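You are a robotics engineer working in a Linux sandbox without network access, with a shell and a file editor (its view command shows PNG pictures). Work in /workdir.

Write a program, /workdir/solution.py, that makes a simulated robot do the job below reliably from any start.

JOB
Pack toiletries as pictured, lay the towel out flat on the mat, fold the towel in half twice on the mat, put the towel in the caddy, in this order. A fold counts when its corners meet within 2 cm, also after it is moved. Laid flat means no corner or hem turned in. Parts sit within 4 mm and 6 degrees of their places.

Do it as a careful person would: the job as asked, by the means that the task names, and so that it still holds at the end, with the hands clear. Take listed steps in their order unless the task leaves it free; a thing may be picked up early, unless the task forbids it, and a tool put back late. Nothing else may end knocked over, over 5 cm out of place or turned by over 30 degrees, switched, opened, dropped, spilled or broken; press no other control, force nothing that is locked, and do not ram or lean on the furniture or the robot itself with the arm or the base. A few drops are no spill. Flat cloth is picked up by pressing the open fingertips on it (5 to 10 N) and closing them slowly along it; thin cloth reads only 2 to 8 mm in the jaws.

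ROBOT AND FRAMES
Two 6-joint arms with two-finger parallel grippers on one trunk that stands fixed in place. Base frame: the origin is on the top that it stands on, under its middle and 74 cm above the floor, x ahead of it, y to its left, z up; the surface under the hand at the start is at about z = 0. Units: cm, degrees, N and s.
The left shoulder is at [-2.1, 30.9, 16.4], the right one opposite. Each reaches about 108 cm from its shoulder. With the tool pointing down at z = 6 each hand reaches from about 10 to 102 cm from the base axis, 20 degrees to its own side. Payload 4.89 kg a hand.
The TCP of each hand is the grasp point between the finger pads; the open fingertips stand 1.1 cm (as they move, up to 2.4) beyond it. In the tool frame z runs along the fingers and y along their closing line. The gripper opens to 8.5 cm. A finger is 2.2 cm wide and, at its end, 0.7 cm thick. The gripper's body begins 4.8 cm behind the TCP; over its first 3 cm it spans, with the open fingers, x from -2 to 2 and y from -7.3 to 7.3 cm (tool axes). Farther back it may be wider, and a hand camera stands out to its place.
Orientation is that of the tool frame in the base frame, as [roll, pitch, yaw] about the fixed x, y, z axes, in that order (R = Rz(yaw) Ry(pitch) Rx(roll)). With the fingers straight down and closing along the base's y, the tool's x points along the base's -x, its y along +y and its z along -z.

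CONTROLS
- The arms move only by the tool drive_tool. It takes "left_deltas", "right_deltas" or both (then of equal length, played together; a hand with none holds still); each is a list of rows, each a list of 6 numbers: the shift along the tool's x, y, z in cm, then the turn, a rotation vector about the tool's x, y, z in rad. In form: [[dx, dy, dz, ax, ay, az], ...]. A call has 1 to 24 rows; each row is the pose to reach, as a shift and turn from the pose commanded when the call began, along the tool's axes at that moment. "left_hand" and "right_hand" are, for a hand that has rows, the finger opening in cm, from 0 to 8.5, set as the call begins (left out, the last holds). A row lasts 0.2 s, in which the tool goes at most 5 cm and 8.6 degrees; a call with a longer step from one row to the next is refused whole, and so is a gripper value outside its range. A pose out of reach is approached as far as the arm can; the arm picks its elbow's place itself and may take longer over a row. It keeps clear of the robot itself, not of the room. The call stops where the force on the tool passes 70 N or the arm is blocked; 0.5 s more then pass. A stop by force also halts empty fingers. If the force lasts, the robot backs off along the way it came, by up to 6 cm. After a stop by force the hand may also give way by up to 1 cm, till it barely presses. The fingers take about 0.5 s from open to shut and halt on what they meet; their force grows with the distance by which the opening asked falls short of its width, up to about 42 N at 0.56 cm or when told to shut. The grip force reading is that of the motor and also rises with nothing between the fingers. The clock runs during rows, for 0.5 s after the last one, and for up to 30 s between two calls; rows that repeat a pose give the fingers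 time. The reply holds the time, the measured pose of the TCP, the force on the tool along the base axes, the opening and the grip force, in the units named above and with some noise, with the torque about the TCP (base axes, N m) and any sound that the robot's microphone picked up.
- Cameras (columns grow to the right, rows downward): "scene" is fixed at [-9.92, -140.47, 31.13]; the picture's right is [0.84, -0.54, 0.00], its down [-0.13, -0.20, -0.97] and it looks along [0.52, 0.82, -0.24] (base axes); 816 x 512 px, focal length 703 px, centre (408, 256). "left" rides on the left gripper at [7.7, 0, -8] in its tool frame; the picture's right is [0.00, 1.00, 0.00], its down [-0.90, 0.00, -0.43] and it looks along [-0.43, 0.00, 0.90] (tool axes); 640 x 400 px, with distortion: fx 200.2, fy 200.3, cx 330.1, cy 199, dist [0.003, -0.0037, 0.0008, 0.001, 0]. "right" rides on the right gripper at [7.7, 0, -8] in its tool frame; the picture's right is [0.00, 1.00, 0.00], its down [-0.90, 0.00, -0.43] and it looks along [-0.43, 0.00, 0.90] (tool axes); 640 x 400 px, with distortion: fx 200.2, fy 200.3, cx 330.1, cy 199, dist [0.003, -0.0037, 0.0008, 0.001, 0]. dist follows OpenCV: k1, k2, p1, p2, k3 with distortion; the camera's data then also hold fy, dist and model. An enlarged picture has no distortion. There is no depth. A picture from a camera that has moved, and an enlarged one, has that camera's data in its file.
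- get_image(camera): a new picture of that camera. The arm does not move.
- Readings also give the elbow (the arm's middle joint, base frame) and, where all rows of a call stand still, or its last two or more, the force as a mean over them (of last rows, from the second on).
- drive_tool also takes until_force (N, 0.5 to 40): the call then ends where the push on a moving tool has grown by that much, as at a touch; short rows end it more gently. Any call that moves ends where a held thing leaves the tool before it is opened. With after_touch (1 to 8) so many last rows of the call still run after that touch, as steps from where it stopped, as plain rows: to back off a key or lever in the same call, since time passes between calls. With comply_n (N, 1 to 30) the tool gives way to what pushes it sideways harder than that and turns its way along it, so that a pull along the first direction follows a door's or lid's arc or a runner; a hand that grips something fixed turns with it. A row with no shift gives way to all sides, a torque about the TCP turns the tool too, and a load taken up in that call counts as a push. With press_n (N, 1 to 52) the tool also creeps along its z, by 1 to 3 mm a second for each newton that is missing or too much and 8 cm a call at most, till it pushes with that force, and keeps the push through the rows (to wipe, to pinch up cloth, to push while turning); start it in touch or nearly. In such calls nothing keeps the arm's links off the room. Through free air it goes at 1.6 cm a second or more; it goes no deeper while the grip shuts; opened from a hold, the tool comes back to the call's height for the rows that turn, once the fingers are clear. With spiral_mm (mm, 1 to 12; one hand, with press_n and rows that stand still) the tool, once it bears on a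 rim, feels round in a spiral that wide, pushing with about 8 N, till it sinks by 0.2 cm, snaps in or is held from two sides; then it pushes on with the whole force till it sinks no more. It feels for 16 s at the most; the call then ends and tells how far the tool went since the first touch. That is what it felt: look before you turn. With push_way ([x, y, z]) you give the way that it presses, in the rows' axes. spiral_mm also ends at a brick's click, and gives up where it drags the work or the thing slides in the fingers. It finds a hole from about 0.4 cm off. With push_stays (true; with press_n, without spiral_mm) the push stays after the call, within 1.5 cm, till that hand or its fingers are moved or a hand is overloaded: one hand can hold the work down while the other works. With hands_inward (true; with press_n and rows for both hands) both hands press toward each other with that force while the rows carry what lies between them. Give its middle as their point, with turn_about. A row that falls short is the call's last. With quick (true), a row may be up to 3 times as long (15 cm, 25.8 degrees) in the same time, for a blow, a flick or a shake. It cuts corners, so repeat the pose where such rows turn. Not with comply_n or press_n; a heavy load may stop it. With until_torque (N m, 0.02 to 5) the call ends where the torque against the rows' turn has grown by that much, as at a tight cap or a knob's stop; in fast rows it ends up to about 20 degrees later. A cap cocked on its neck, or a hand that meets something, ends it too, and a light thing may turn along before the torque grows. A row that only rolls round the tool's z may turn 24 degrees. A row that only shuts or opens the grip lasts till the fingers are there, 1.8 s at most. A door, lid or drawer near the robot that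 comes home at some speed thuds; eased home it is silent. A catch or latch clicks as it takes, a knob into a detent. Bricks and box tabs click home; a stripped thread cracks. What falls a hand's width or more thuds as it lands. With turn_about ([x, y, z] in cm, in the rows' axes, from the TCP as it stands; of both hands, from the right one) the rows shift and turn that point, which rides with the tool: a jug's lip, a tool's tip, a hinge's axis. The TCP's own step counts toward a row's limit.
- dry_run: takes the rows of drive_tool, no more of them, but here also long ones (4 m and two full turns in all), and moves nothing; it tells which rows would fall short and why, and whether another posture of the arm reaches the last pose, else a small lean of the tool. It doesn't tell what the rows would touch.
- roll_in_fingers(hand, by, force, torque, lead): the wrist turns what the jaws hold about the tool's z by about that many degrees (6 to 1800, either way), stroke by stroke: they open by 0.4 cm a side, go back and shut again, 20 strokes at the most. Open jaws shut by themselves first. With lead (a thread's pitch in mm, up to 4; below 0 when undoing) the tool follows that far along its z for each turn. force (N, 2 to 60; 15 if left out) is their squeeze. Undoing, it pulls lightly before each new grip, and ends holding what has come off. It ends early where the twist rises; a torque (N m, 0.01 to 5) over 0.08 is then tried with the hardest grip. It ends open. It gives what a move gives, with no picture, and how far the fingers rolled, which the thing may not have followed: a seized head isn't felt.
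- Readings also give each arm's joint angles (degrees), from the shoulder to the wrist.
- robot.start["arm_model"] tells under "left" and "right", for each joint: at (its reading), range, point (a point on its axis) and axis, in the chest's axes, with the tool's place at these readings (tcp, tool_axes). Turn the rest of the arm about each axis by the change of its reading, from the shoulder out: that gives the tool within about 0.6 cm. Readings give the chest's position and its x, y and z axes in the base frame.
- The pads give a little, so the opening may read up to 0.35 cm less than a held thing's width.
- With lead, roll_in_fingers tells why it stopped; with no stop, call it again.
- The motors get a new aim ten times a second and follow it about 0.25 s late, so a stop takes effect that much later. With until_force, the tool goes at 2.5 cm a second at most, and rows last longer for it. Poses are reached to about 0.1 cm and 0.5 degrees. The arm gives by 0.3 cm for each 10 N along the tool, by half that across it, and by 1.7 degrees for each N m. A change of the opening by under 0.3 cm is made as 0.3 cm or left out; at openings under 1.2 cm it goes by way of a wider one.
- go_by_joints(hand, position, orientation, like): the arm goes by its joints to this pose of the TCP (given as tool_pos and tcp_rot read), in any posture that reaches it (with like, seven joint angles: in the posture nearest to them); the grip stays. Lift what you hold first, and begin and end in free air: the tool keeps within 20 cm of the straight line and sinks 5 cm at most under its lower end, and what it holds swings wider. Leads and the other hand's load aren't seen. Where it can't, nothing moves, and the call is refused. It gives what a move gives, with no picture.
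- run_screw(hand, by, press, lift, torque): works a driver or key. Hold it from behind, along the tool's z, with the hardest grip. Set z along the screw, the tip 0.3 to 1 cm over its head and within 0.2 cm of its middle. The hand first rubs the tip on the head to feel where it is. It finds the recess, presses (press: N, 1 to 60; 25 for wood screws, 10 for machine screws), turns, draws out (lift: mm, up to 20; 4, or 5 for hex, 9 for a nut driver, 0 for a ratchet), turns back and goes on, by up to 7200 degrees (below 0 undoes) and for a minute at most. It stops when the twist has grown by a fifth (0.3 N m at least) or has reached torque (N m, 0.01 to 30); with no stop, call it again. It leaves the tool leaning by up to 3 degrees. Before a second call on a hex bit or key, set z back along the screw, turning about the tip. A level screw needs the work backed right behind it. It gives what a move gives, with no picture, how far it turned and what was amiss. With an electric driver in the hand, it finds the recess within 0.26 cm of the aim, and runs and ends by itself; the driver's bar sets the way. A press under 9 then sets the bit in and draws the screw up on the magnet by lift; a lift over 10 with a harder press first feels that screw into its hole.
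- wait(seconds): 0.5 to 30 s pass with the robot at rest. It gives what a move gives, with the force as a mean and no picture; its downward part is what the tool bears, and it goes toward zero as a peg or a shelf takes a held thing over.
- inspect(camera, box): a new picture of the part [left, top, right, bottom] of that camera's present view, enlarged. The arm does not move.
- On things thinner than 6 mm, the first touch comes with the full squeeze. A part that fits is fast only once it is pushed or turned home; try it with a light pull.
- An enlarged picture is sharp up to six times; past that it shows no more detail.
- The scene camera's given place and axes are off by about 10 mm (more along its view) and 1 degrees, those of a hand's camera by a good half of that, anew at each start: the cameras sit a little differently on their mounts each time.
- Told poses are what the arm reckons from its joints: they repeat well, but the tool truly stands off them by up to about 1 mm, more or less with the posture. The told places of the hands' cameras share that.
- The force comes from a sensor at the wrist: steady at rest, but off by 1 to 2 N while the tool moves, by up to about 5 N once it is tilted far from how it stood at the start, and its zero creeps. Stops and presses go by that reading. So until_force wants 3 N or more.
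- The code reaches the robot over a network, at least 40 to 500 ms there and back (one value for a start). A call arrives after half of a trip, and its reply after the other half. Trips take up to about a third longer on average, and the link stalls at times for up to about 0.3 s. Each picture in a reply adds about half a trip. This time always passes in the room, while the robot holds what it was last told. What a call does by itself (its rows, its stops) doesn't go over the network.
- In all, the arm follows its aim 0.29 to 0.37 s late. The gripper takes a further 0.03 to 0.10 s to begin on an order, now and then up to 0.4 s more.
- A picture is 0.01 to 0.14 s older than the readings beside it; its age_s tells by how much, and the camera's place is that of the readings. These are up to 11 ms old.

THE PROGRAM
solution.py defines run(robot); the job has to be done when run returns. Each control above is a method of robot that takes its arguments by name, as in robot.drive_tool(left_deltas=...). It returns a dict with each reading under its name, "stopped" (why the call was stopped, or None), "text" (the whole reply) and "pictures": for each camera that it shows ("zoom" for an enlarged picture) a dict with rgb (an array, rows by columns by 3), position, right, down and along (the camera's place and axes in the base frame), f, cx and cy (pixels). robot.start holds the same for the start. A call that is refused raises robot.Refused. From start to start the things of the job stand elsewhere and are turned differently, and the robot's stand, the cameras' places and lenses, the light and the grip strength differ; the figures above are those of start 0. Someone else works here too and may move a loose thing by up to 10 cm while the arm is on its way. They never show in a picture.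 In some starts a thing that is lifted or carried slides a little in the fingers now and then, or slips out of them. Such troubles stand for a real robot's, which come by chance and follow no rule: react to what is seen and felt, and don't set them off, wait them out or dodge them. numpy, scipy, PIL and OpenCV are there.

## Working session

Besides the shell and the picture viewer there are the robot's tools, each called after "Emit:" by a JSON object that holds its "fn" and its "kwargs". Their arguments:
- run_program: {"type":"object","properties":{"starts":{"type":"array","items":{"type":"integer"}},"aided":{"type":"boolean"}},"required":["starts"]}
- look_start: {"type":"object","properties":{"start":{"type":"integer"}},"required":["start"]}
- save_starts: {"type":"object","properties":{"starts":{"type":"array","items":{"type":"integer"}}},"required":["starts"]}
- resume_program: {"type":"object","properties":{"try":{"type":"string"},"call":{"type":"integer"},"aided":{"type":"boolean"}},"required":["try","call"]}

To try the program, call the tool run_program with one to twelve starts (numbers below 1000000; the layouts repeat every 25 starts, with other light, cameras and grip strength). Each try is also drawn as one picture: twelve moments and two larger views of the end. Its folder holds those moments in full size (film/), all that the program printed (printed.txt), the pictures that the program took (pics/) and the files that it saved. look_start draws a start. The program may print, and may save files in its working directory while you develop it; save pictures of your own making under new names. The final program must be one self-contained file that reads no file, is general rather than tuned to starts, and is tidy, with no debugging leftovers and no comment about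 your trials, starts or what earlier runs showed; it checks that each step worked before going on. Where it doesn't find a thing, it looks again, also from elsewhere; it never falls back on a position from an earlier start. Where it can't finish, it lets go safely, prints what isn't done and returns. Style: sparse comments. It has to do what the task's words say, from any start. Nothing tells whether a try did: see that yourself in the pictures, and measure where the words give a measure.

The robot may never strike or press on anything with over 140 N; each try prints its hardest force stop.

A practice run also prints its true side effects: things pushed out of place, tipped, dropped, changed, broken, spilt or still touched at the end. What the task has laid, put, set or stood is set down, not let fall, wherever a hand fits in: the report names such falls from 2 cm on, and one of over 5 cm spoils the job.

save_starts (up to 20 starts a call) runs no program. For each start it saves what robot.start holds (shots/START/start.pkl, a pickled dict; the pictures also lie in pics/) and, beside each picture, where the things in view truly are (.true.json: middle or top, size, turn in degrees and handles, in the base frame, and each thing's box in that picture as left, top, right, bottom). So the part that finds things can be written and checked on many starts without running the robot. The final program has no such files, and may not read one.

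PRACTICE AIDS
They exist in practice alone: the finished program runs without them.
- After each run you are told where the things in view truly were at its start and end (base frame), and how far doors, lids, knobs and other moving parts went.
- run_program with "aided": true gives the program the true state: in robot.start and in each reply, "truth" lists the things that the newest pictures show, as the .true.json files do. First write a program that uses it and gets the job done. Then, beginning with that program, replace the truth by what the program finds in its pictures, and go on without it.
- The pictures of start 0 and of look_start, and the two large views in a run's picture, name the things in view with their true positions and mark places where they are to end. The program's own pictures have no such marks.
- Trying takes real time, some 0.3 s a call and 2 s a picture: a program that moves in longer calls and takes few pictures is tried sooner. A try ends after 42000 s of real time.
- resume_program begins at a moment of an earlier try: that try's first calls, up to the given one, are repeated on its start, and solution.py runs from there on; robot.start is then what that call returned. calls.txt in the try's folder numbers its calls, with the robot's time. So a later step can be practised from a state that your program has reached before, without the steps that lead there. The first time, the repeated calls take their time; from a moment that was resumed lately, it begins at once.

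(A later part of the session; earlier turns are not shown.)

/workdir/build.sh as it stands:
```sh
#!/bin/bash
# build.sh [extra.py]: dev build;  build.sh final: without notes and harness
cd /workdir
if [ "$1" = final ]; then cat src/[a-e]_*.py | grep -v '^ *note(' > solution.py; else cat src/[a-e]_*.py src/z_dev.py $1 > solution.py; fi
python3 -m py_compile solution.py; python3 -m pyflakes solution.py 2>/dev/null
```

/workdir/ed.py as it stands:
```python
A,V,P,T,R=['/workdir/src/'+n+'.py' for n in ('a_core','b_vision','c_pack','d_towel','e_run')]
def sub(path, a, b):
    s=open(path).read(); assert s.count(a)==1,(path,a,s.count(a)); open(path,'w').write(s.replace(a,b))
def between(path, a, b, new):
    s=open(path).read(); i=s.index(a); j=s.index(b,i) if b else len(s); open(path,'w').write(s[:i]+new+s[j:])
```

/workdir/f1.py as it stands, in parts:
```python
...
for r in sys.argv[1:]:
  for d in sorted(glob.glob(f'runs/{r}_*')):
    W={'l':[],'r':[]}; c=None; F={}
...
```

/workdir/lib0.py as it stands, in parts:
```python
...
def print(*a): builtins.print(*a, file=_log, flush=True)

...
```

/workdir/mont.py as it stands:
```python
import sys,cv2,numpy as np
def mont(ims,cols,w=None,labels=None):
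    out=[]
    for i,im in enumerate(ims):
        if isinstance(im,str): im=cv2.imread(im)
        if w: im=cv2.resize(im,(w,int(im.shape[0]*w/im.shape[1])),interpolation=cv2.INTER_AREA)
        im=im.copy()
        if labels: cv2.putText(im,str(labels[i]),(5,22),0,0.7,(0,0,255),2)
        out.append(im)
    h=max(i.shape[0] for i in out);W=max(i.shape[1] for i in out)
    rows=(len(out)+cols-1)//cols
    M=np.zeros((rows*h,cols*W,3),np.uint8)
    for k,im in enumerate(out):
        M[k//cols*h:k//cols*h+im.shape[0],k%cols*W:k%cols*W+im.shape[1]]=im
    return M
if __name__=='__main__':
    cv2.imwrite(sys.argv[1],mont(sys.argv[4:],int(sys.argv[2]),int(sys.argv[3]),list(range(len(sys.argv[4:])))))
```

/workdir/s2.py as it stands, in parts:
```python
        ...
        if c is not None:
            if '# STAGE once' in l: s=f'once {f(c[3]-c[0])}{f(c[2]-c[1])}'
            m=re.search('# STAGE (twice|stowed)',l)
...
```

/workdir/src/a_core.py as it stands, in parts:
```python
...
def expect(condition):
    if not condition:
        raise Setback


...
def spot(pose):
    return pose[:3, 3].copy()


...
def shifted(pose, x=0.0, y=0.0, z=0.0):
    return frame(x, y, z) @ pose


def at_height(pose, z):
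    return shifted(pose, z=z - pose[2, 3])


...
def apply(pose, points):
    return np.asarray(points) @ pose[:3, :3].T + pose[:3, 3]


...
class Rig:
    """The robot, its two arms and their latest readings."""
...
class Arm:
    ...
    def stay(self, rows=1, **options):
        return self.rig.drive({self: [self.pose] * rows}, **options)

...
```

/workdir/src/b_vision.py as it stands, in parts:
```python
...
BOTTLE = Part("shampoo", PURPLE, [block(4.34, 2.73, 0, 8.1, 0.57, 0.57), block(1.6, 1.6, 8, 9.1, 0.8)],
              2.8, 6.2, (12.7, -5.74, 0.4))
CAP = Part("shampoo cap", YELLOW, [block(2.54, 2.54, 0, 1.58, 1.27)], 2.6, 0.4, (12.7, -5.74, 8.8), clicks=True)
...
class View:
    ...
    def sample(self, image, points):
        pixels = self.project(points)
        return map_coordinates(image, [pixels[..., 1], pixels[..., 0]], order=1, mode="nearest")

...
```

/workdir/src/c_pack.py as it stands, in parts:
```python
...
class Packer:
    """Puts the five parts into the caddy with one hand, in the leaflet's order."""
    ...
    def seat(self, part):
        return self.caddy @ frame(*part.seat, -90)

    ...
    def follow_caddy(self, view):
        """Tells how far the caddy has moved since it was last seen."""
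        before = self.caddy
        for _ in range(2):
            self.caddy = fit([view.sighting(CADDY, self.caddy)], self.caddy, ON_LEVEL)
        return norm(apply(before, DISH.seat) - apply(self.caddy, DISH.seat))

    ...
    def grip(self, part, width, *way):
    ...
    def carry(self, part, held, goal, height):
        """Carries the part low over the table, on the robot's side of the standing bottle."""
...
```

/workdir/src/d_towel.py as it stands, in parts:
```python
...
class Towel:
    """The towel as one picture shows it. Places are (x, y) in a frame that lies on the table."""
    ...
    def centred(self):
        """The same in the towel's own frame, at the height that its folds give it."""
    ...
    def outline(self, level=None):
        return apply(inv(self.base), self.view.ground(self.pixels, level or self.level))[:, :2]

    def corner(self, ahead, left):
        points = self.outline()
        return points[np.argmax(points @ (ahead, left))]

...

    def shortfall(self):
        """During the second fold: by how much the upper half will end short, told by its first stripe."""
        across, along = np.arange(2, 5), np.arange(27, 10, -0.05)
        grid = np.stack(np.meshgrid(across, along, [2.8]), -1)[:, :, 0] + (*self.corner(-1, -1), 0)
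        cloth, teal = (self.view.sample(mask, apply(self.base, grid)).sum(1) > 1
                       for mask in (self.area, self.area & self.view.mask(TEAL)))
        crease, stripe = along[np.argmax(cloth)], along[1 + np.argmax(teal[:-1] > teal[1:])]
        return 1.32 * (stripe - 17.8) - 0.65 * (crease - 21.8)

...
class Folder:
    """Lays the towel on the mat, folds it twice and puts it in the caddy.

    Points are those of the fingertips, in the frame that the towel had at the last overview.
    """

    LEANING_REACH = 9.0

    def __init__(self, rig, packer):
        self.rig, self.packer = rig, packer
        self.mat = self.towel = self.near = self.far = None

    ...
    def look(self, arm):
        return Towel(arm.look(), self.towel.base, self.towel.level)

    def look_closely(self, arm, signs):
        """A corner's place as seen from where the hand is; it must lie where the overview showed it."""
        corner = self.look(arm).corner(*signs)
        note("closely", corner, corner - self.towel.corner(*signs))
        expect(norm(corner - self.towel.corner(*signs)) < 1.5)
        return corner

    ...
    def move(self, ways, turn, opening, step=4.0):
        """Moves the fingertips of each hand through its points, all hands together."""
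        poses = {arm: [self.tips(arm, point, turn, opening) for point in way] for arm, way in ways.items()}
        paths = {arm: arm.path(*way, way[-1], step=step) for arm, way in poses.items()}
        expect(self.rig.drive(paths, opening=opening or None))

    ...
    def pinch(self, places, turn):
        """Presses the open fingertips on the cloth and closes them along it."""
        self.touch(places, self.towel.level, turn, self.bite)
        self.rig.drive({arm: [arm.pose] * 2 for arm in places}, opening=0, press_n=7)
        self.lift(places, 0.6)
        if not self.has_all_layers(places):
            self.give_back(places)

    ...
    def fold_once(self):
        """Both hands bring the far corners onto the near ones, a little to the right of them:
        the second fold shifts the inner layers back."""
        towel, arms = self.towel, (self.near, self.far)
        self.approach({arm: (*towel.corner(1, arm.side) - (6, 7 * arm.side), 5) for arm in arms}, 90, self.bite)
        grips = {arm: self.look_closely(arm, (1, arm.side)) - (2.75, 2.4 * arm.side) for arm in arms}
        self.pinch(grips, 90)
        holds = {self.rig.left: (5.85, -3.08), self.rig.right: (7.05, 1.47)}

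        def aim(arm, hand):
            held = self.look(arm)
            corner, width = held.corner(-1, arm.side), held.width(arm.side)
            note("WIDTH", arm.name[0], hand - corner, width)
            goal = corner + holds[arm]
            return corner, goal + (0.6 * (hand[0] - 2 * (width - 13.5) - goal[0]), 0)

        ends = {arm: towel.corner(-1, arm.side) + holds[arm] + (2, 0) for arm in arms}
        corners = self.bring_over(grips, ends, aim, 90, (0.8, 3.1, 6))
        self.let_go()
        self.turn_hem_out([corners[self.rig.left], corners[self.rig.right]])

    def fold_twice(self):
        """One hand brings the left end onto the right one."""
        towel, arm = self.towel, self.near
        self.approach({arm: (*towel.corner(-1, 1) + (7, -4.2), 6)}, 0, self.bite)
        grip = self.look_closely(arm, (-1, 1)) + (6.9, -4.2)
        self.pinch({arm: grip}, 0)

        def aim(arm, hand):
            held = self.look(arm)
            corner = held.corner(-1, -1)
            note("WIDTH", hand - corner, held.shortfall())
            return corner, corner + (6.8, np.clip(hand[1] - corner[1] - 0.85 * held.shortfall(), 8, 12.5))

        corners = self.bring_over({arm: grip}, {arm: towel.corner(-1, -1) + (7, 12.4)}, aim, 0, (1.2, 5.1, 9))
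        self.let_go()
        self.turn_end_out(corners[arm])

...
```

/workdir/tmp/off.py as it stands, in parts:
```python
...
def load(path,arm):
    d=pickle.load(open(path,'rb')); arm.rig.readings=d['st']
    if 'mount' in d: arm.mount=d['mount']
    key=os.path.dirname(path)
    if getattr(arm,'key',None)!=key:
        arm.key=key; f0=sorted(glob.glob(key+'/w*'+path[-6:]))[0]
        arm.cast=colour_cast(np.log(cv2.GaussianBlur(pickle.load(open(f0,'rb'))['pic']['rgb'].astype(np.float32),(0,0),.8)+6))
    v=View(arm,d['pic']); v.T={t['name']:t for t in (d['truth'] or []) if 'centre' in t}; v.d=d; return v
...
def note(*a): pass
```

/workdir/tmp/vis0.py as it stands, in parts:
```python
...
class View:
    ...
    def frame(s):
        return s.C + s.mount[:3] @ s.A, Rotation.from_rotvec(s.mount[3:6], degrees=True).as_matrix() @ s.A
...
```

```bash
cd /workdir && python3 s2.py 101 | tee -a tmp/history.txt; for d in runs/101_*; do echo $d $(grep -E "closely|WIDTH \[|STAGE once" $d/log.txt | awk '/STAGE once/{f=1} f' | tr -d '#' | tr -s ' ' | tr '\n' ' ') $(grep sides $d/log.txt | tail -1| tr -s ' '| cut -c1-40); done | sed 's/runs.101_start//; s/STAGE once//; s/WIDTH/W/g'
cat > tmp/c2.py <<'EOF'
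import sys
exec(open('/workdir/tmp/off.py').read())
rig=Rig(Fake); ims=[]; names=[]
for s in sys.argv[3:]:
  for pat in sys.argv[2].split(','):
    f=sorted(glob.glob(f'/workdir/runs/{sys.argv[1]}_start{s}/w*_{pat}_*.pkl'))[-1]
    v=load(f,rig.left if f.endswith('l.pkl') else rig.right); c=np.array(v.T['towel']['own_corners'][1])
    g=np.stack(np.meshgrid(np.arange(17,-3,-.07),np.arange(25,-3,-.07),[1.6],indexing='ij'),-1)[:,:,0]+c*(1,1,0)
    im=np.dstack([v.sample(v.rgb[...,k],g) for k in (2,1,0)]).astype(np.uint8).copy()
    ims.append(im); names.append(f.split('start')[1][:-4])
cv2.imwrite('/workdir/tmp/m.jpg',mont(ims,2*len(sys.argv[2].split(',')) if len(sys.argv[2].split(','))<4 else 4,330,names)); print(len(ims))
EOF
python3 tmp/c2.py 101 aim,released,raked 30 41 44 33 54 64 42 37
```

```text
30: f f p0.43 p0.43 @58 once (-0.8 -0.9)(-0.4 -0.4) p0.79 @80 twice (1.1 0.4)(-0.3 -0.4)(1.2 -0.6) =1.6 t3.4
33: f f p0.39 p0.59 @58 once (0.0 -1.2)(0.0 -0.8) p0.92 @84 twice (0.4 0.0)(0.0 -0.8)(1.1 -0.7) =1.3 t3.2
37: f f p0.65 p0.48 @61 once (-0.9 -1.6)(0.2 -1.1) p1.15 @85 twice (0.1 -0.1)(0.2 -1.2)(0.0 -1.3) =1.3 t3.7
38: f f p0.59 p0.43 @59 once (-0.4 -1.3)(0.2 -0.6) p1.29 @83 twice (-0.5 0.3)(0.2 -0.6)(0.3 -0.7) =1.3 t3.8
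41: f f p0.65 p0.65 @58 once (-0.6 -1.3)(0.1 -1.2) p1.03 @82 twice (1.2 -0.7)(0.2 -1.2)(1.5 -1.5) =2.1 t3.3
42: f f p0.45 p0.45 @59 once (-0.2 -0.8)(-0.3 -0.1) p1.25 @83 twice (-0.9 0.7)(-0.3 -0.2)(-0.1 -0.5) =1.4 t3.6
44: f f p0.44 p0.48 @60 once (-1.4 -1.6)(-0.3 -0.5) p1.2 @84 twice (1.3 -0.1)(-0.3 -0.6)(0.3 -1.0) =1.7 t3.4
54: f f p0.64 p0.72 @61 once (-1.0 -1.3)(-0.3 -0.8) p0.93 @85 twice (-1.2 0.5)(-0.4 -0.7)(-1.3 -0.7) =1.5 t2.9
63: f f p0.43 p0.43 @59 once (-0.7 -1.5)(0.0 -1.0) p1.15 @83 twice (-0.4 0.0)(0.0 -1.1)(-0.1 -0.9) =1.2 t3.2
64: f f p0.44 p0.44 @56 once (-0.7 -1.3)(-0.4 -0.5) p1.17 @80 twice (-0.9 0.5)(-0.4 -0.5)(-0.7 -0.6) =1.1 t3.3
67: f f p0.41 p0.41 @59 once (-0.2 -1.0)(-0.1 -0.3) p0.89 @83 twice (-0.3 0.4)(-0.1 -0.3)(0.4 -0.5) =1.1 t3.5
69: f f p0.44 p0.48 @60 once (-0.3 -0.7)(-0.3 -0.2) p0.85 @82 twice (-0.3 0.1)(-0.2 -0.2)(0.3 -0.8) =1.1 t3.2
30  w061_look_closely_l closely [-7.05 21.63] [-0.02 -0.22] W [ 6.98 10.79] 0.13 # sides [13.71 13.64] [20.86 21.46] [-2
33  w061_look_closely_r closely [-6.8 22.35] [-0.04 0.18] W [ 6.62 10.04] -0.86 W [ 6.82 10.78] -0.43 W [ 6.81 11.2 ] 0.13 # sides [13.9 14.19] [21.19 20.06] [-2.
37  w064_look_closely_l closely [-6.51 22.74] [0.02 0.07] W [ 6.97 10.39] 1.13 W [6.79 9.4 ] 0.20 # sides [13.39 13.35] [21.51 20.48] [-2
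38  w062_look_closely_r closely [-6.71 22.61] [-0.1 0.14] W [ 6.76 10.5 ] 1.46 W [6.79 9.2 ] 0.10 # sides [13.19 14.07] [21.91 20.6 ] [-2
41  w061_look_closely_l closely [-6.77 22.01] [-0.08 -0.05] W [ 6.47 10.58] -0.59 W [ 6.77 11.13] -0.16 # sides [13.78 14.77] [20.87 19.75] [-4
42  w062_look_closely_r closely [-6.54 22.45] [ 0.28 -0. ] W [ 6.68 10.08] -0.50 W [ 6.84 10.47] -0.13 # sides [13.86 13.42] [21.87 20.91] [-2
44  w063_look_closely_l closely [-6.87 21.57] [-0.03 0.06] W [ 7. 10.58] -0.89 W [ 6.81 11.42] -0.13 # sides [13.96 13.19] [21.64 21.04] [-2
54  w064_look_closely_l closely [-6.11 22.9 ] [0.96 0.68] W [ 7.1 10.05] -0.69 W [ 6.78 10.56] -0.09 # sides [14.02 14.65] [21.47 21.66] [-3
63  w062_look_closely_r closely [-6.64 22.73] [-0.02 0.27] W [ 6.83 10.36] 1.56 W [6.75 8.98] 0.06 # sides [13.59 13.43] [21.54 20.32] [-3
64  w059_look_closely_r closely [-6.44 22.93] [0.51 0.8 ] W [ 6.94 10.13] 1.76 W [6.73 8.66] -0.23 # sides [13.79 14. ] [21.44 20.71] [-3.
67  w062_look_closely_r closely [-6.8 22.53] [-0.14 0.11] W [ 6.69 10.02] -0.93 W [ 6.83 10.86] -0.20 # sides [13.66 13.87] [20.91 20.45] [-2
69  w063_look_closely_l closely [-6.59 22.26] [0.34 0.3 ] W [ 6.67 10.36] -0.16 # sides [14.03 13.16] [21.62 20.76] [-2
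24
```

View /workdir/tmp/m.jpg

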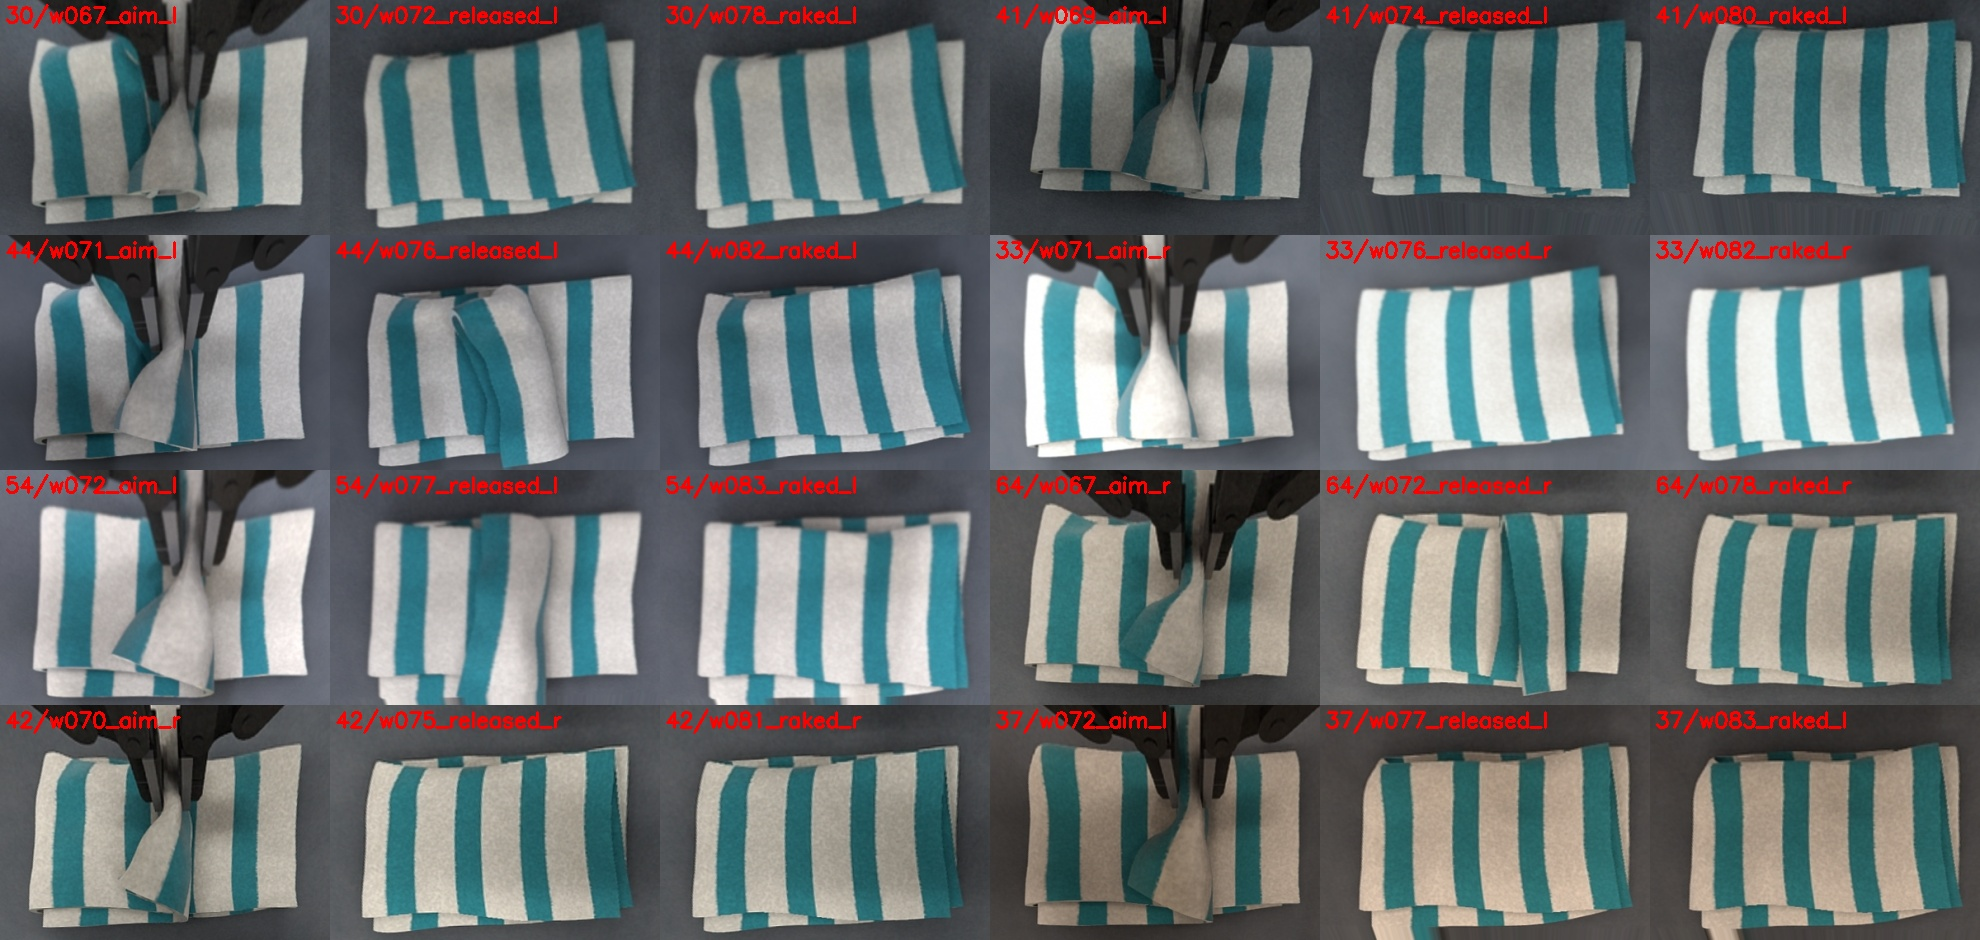

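```bash
cd /workdir && cat > tmp/g1.py <<'EOF'
import sys,re,ast
exec(open('/workdir/tmp/off.py').read())
rig=Rig(Fake); rows=[]
def ld(f): return load(f,rig.left if f.endswith('l.pkl') else rig.right)
def slant(t, y0, y1, z, xs=(2,9)):
    c=t.corner(-1,-1)
    g=np.stack(np.meshgrid(np.arange(*xs,.1),np.arange(y0,y1,.1),[z],indexing='ij'),-1)[:,:,0]+(*c,0)
    im=t.view.sample(t.view.log[...,1]-t.view.log[...,0],apply(t.base,g))
    a,b=np.gradient(cv2.GaussianBlur(im,(0,0),1.5)); w=np.hypot(a,b); ok=(w>0.04)&(abs(b)>2.5*abs(a))
    return -np.degrees(np.arctan((a*np.sign(b))[ok].sum()/abs(b)[ok].sum()))
def edge(t,y,side,level,half=1.5):
    o=t.outline(level); o=o[abs(o[:,1]-y)<half]; m=(o[:,0].max()+o[:,0].min())/2
    return np.median(o[side*(o[:,0]-m)>3,0])
for d in sum((sorted(glob.glob(f'runs/{r}_*')) for r in sys.argv[1:]),[]):
    fs=sorted(glob.glob(d+'/w*.pkl')); k=max(i for i,f in enumerate(fs) if 'look_closely' in f)
    ov=[f for f in fs[:k] if 'overview' in f][-1]; aim=[f for f in fs[k:] if '_aim_' in f][-1]; end=[f for f in fs[k:] if 'overview' in f][0]
    v=ld(ov); m=frame(38.5,v.T['towel']['centre'][1]); t=Towel(v,m).centred(); c_once=np.array(v.T['towel']['own_corners'])
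    cl=Towel(ld(fs[k]),t.base,t.level); grip=cl.corner(-1,1)+(6.9,-4.2)
    va=ld(aim); h=Towel(va,t.base,t.level); hand=apply(inv(t.base),spot(va.arm.pose))[:2]; cr=h.corner(-1,-1)
    c=apply(inv(t.base),np.array(ld(end).T['towel']['own_corners']))
    tx=(c[0,0]+c[3,0]-c[1,0]-c[2,0])/2; ty=(c[0,1]+c[3,1]-c[1,1]-c[2,1])/2
    co=apply(inv(t.base),c_once); ch=apply(inv(t.base),np.array(va.T['towel']['own_corners']))
    true_d=(hand[0]-(ch[1,0]+ch[2,0])/2)-(grip[0]-(co[0,0]+co[3,0])/2)
    far_d=(hand[0]-edge(h,cr[1]+2.5,1,1.0))-(grip[0]-edge(cl,grip[1]+1.5,1,1.0))
    far_o=(hand[0]-cr[0]-(edge(t,-18,1,1.0)-t.corner(-1,-1)[0]))-(grip[0]-edge(t,18,1,1.0))
    sag=edge(t,0,1,1,4)-(edge(t,18,1,1)+edge(t,-18,1,1))/2
    sagn=edge(t,0,-1,1,4)-(edge(t,18,-1,1)+edge(t,-18,-1,1))/2
    s_low=slant(h,1.5,7,1.2,(2,12)); s_top=slant(h,16.5,20.5,2.8); s_low0=slant(t,1.5,7,1.2,(2,12)); s_top0=slant(t,24,30,1.2); s_end0=slant(t,35,41,1.2,(2,12))
    rows.append([tx,ty,true_d,far_d,far_o,sag,sagn,s_low,s_top,s_low0,s_top0,s_end0,hand[1]-cr[1],va.arm.side])
    print(d[5:],np.array(rows[-1]))
R=np.array(rows); np.save('tmp/g1.npy',R); names='tx ty true_d far_d far_o sag sagn s_low s_top s_low0 s_top0 s_end0 hy side'.split()
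print(dict(zip(names,np.corrcoef(R.T)[0].round(2)))); print(R.mean(0),R.std(0))
EOF
python3 tmp/g1.py 100 101
```

```text
100_start59 [-0.35  0.11 -0.42 -0.95 -0.71  0.07 -0.58 -2.67 -5.37 -2.98 -3.37  0.54 11.15 -1.  ]
100_start64 [-1.21  0.52 -0.44  0.76 -0.56 -0.01 -0.5  -3.68 -7.47 -3.92 -4.15  0.08  9.96 -1.  ]
101_start30 [ 1.3   0.05  0.42  1.09  0.25 -0.25 -0.56 -3.14  4.53 -3.96 -3.34  1.33 10.83  1.  ]
101_start33 [ 0.75  0.01 -0.18 -0.33 -0.04  0.15 -0.23 -1.7  -0.91 -3.09 -2.13  2.9  11.23 -1.  ]
101_start37 [-0.05 -0.1  -0.34  1.07 -0.3  -0.54 -0.84 -0.74  0.4  -0.71 -1.42  2.71  9.43  1.  ]
101_start38 [-0.2   0.1  -0.29  0.22 -0.33  0.18 -0.48 -2.88 -2.4  -3.66 -3.57  0.73  9.19 -1.  ]
101_start41 [ 1.29 -0.38 -0.1   0.62  0.04  0.3  -0.14 -1.16  3.44 -3.53 -2.78  4.13 11.09  1.  ]
101_start42 [-0.34  0.21 -0.32 -0.99 -0.56 -0.36 -0.92 -3.48 -3.69 -3.54 -4.67 -0.72 10.5  -1.  ]
101_start44 [ 0.93 -0.32  0.63  1.86 -0.16 -0.2  -0.45 -3.98 -0.09 -3.81 -4.28  0.65 11.41  1.  ]
101_start54 [-1.05  0.26 -0.6  -0.37 -0.84 -0.79 -0.98 -2.13 -4.23 -2.37 -3.46  0.7  10.52  1.  ]
101_start63 [-0.25  0.1  -0.51 -0.24 -0.47 -0.19 -0.69 -0.4  -1.93 -0.69 -2.02  3.04  8.93 -1.  ]
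101_start64 [-0.6   0.19 -0.58  1.16 -0.71 -0.4  -0.68 -2.8  -3.09 -3.11 -3.62  0.4   8.64 -1.  ]
101_start67 [ 0.1   0.1  -0.27 -0.7  -0.34 -0.23 -0.68 -3.19 -3.15 -3.16 -3.57  0.47 10.82 -1.  ]
101_start69 [ 0.08 -0.26 -0.43 -0.16 -0.57 -0.12 -0.51 -2.54 -1.66 -4.13 -4.25  1.04 10.34  1.  ]
{'tx': np.float64(1.0), 'ty': np.float64(-0.77), 'true_d': np.float64(0.79), 'far_d': np.float64(0.32), 'far_o': np.float64(0.9), 'sag': np.float64(0.4), 'sagn': np.float64(0.62), 's_low': np.float64(0.1), 's_top': np.float64(0.89), 's_low0': np.float64(-0.24), 's_top0': np.float64(0.21), 's_end0': np.float64(0.53), 'hy': np.float64(0.53), 'side': np.float64(0.44)}
[ 0.03  0.04 -0.25  0.22 -0.38 -0.17 -0.59 -2.46 -1.83 -3.05 -3.33  1.28 10.29 -0.14] [0.76 0.23 0.34 0.85 0.3  0.29 0.23 1.06 3.1  1.06 0.91 1.32 0.88 0.99]
```

```bash
cd /workdir && cat > tmp/g2.py <<'EOF'
import numpy as np,itertools
np.set_printoptions(precision=3,suppress=True,linewidth=200)
R=np.load('tmp/g1.npy'); names='tx ty true_d far_d far_o sag sagn s_low s_top s_low0 s_top0 s_end0 hy side'.split()
F=dict(zip(names,R.T)); F['rel']=F['s_top']-F['s_low']; F['rot']=F['s_low']-F['s_low0']; y=F.pop('tx'); F.pop('ty')
res=[]
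for n in (1,2,3):
    for ks in itertools.combinations(F,n):
        X=np.c_[np.ones(len(y)),np.array([F[k] for k in ks]).T]; b=np.linalg.lstsq(X,y,rcond=None)[0]; H=np.diag(X@np.linalg.pinv(X))
        res.append((n,np.sqrt(np.mean(((y-X@b)/(1-H))**2)).round(3),ks,b))
for n in (1,2,3):
    for r in sorted((r for r in res if r[0]==n),key=lambda r:r[1])[:5]: print(*r)
EOF
python3 tmp/g2.py; python3 tmp/g1.py 094 | tail -16; python3 tmp/g2.py
```

```text
1 0.381 ('far_o',) [0.879 2.246]
1 0.39 ('s_top',) [0.428 0.218]
1 0.401 ('rel',) [-0.119  0.233]
1 0.6 ('true_d',) [0.453 1.731]
1 0.664 ('sagn',) [1.243 2.059]
2 0.283 ('s_top', 'hy') [-2.675  0.199  0.298]
2 0.319 ('sagn', 'rel') [0.513 1.039 0.201]
2 0.32 ('sag', 'rel') [0.017 0.762 0.223]
2 0.324 ('sag', 's_top') [0.544 0.782 0.209]
2 0.332 ('sagn', 's_top') [1.007 1.078 0.187]
3 0.241 ('s_top', 'hy', 'side') [-3.096  0.241  0.343 -0.223]
3 0.257 ('true_d', 'sag', 's_top') [0.611 0.704 0.689 0.16 ]
3 0.258 ('sag', 's_top', 'hy') [-2.108  0.609  0.195  0.252]
3 0.261 ('sagn', 's_top', 'hy') [-1.647  0.782  0.181  0.24 ]
3 0.271 ('s_end0', 'hy', 'rel') [-2.759  0.156  0.24   0.184]
094_start38 [ 0.4  -0.1   0.14  0.23  0.4   0.18 -0.18 -1.09  0.33 -0.9  -0.95  4.26  9.08 -1.  ]
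094_start39 [ 0.05  0.15  0.09 -0.07  0.15  0.05 -0.43 -3.31 -1.9  -3.52 -3.61  1.    9.09 -1.  ]
094_start40 [ 0.25  0.05 -0.02  1.55  0.09 -0.36 -0.81 -1.54 -0.04 -1.42 -2.53  1.73  9.   -1.  ]
094_start41 [ 0.3  -0.01  0.01  1.16  0.15  0.31  0.09 -1.37 -2.09 -3.01 -0.85  4.37  9.05  1.  ]
094_start42 [ 6.91  6.8   0.28  1.29 -0.04  0.2  -0.29 -5.52   nan -4.54 -3.95 -0.27  5.87 -1.  ]
094_start43 [ 0.24 -0.45  0.11  0.21  0.13  0.18 -0.35 -2.4  -3.11 -2.62 -3.18  3.11  8.69  1.  ]
094_start44 [ 0.77 -0.46 -0.04  1.03 -0.18  0.13 -0.39 -2.23 -7.15 -3.39 -2.53  2.66  8.69  1.  ]
094_start45 [ 0.1   0.55 -0.13  0.06 -0.04 -0.45 -0.79 -0.97  1.75 -1.05 -1.87  2.29  9.19 -1.  ]
094_start46 [ 0.4   0.4  -0.2   0.3  -0.13 -0.38 -0.89 -2.16  0.29 -2.4  -3.09  1.2   9.03 -1.  ]
094_start48 [ 0.3  -0.5  -0.19  1.25  0.05 -0.32 -0.63 -0.69 -0.34 -0.57 -1.64  2.67  8.63  1.  ]
094_start52 [ 0.35  0.6   0.12  0.36  0.16 -0.07 -0.56 -1.68  0.83 -1.65 -2.5   2.43  9.21 -1.  ]
094_start54 [ 0.3  -1.55  0.08  0.5   0.1  -0.29 -0.74 -1.53 -1.39 -0.75 -2.38  2.32  7.92  1.  ]
{'tx': np.float64(1.0), 'ty': np.float64(0.95), 'true_d': np.float64(0.56), 'far_d': np.float64(0.39), 'far_o': np.float64(-0.25), 'sag': np.float64(0.33), 'sagn': np.float64(0.24), 's_low': np.float64(-0.83), 's_top': np.float64(nan), 's_low0': np.float64(-0.6), 's_top0': np.float64(-0.48), 's_end0': np.float64(-0.6), 'hy': np.float64(-0.93), 'side': np.float64(-0.22)}
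[ 0.86  0.46  0.02  0.66  0.07 -0.07 -0.5  -2.04   nan -2.15 -2.42  2.31  8.62 -0.17] [1.83 1.99 0.14 0.54 0.15 0.26 0.28 1.25  nan 1.23 0.93 1.25 0.9  0.99]
 ** On entry to DLASCL parameter number  4 had an illegal value
 ** On entry to DLASCL parameter number  4 had an illegal value
 ** On entry to DLASCL parameter number  4 had an illegal value
 ** On entry to DLASCL parameter number  4 had an illegal value
 ** On entry to DLASCL parameter number  5 had an illegal value
 ** On entry to DLASCL parameter number  4 had an illegal value/workdir/tmp/g1.py:10: RuntimeWarning: invalid value encountered in scalar divide
  return -np.degrees(np.arctan((a*np.sign(b))[ok].sum()/abs(b)[ok].sum()))
Traceback (most recent call last):
  File "/workdir/tmp/g2.py", line 8, in <module>
    X=np.c_[np.ones(len(y)),np.array([F[k] for k in ks]).T]; b=np.linalg.lstsq(X,y,rcond=None)[0]; H=np.diag(X@np.linalg.pinv(X))
                                                               ~~~~~~~~~~~~~~~^^^^^^^^^^^^^^^^
numpy.linalg.LinAlgError: SVD did not converge in Linear Least Squares
```

```bash
cd /workdir && cat > tmp/e.py <<'EOF'
from ed import *
sub(T,"(5.85, -3.08), self.rig.right: (7.05, 1.47)","(6.15, -3.0), self.rig.right: (7.05, 1.55)")
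sub(T,'''        grip = self.look_closely(arm, (-1, 1)) + (6.9, -4.2)
        self.pinch({arm: grip}, 0)
''','''        grip = (towel.crease(1) - 6.7, self.look_closely(arm, (-0.4, 1))[1] - 4.2)
        self.pinch({arm: grip}, 0)
        ahead = towel.crease(-1) - 7.05 - towel.corner(-1, -1)[0]
''')
sub(T,"corner + (6.8, np.clip","corner + (ahead, np.clip")
sub(T,"towel.corner(-1, -1) + (7, 12.4)}, aim, 0, (1.2, 5.1, 9))","towel.corner(-1, -1) + (ahead, 12.4)}, aim, 0, (1.2, 5.1, 9))")
sub(T,'''    def shortfall(self):''','''    def crease(self, left):
        """Folded once: how far ahead the crease runs near one end."""
        x, y = self.outline().T
        return np.median(x[(x > 3) & (abs(y - 17.5 * left) < 2)])

    def shortfall(self):''')
EOF
PYTHONPATH=. python3 tmp/e.py
cat > tmp/drop.py <<'EOF'
_place = Packer.place
_dropped = set()
def _drop(self, part, held):
    if part in _dropped: return _place(self, part, held)
    _dropped.add(part)
    rng = np.random.default_rng(int(abs(self.arm.mount[0, 3]) * 1e5) + len(_dropped))
    if part in (BOTTLE, CAP) and rng.random() < 0.5: return _place(self, part, held)
    arm = self.arm
    above = max(self.CARRY_HEIGHT, part.seat[2] + 2.2) - part.seat[2]
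    self.carry(part, held, self.caddy @ frame(2.7, 2, self.CARRY_HEIGHT, -90), self.CARRY_HEIGHT)
    self.follow_caddy(arm.look())
    goal = self.seat(part) @ inv(held)
    expect(arm.move(at_height(arm.pose, goal[2, 3] + above), shifted(goal, z=above), step=1.6))
    h = rng.uniform(1.2, above); d = rng.normal(0, 0.08, 2)
    arm.move(shifted(goal, *d, h), step=0.5, until_force=5)
    note('TAG', f'[{part.name} h{h:.1f}]')
    arm.stay(opening=part.grip_width + 0.8)
    raise Setback
Packer.place = _drop
Folder.stow = lambda self: True
Packer.check = lambda self: None
EOF
./build.sh tmp/drop.py
```

```text
(no output)
```

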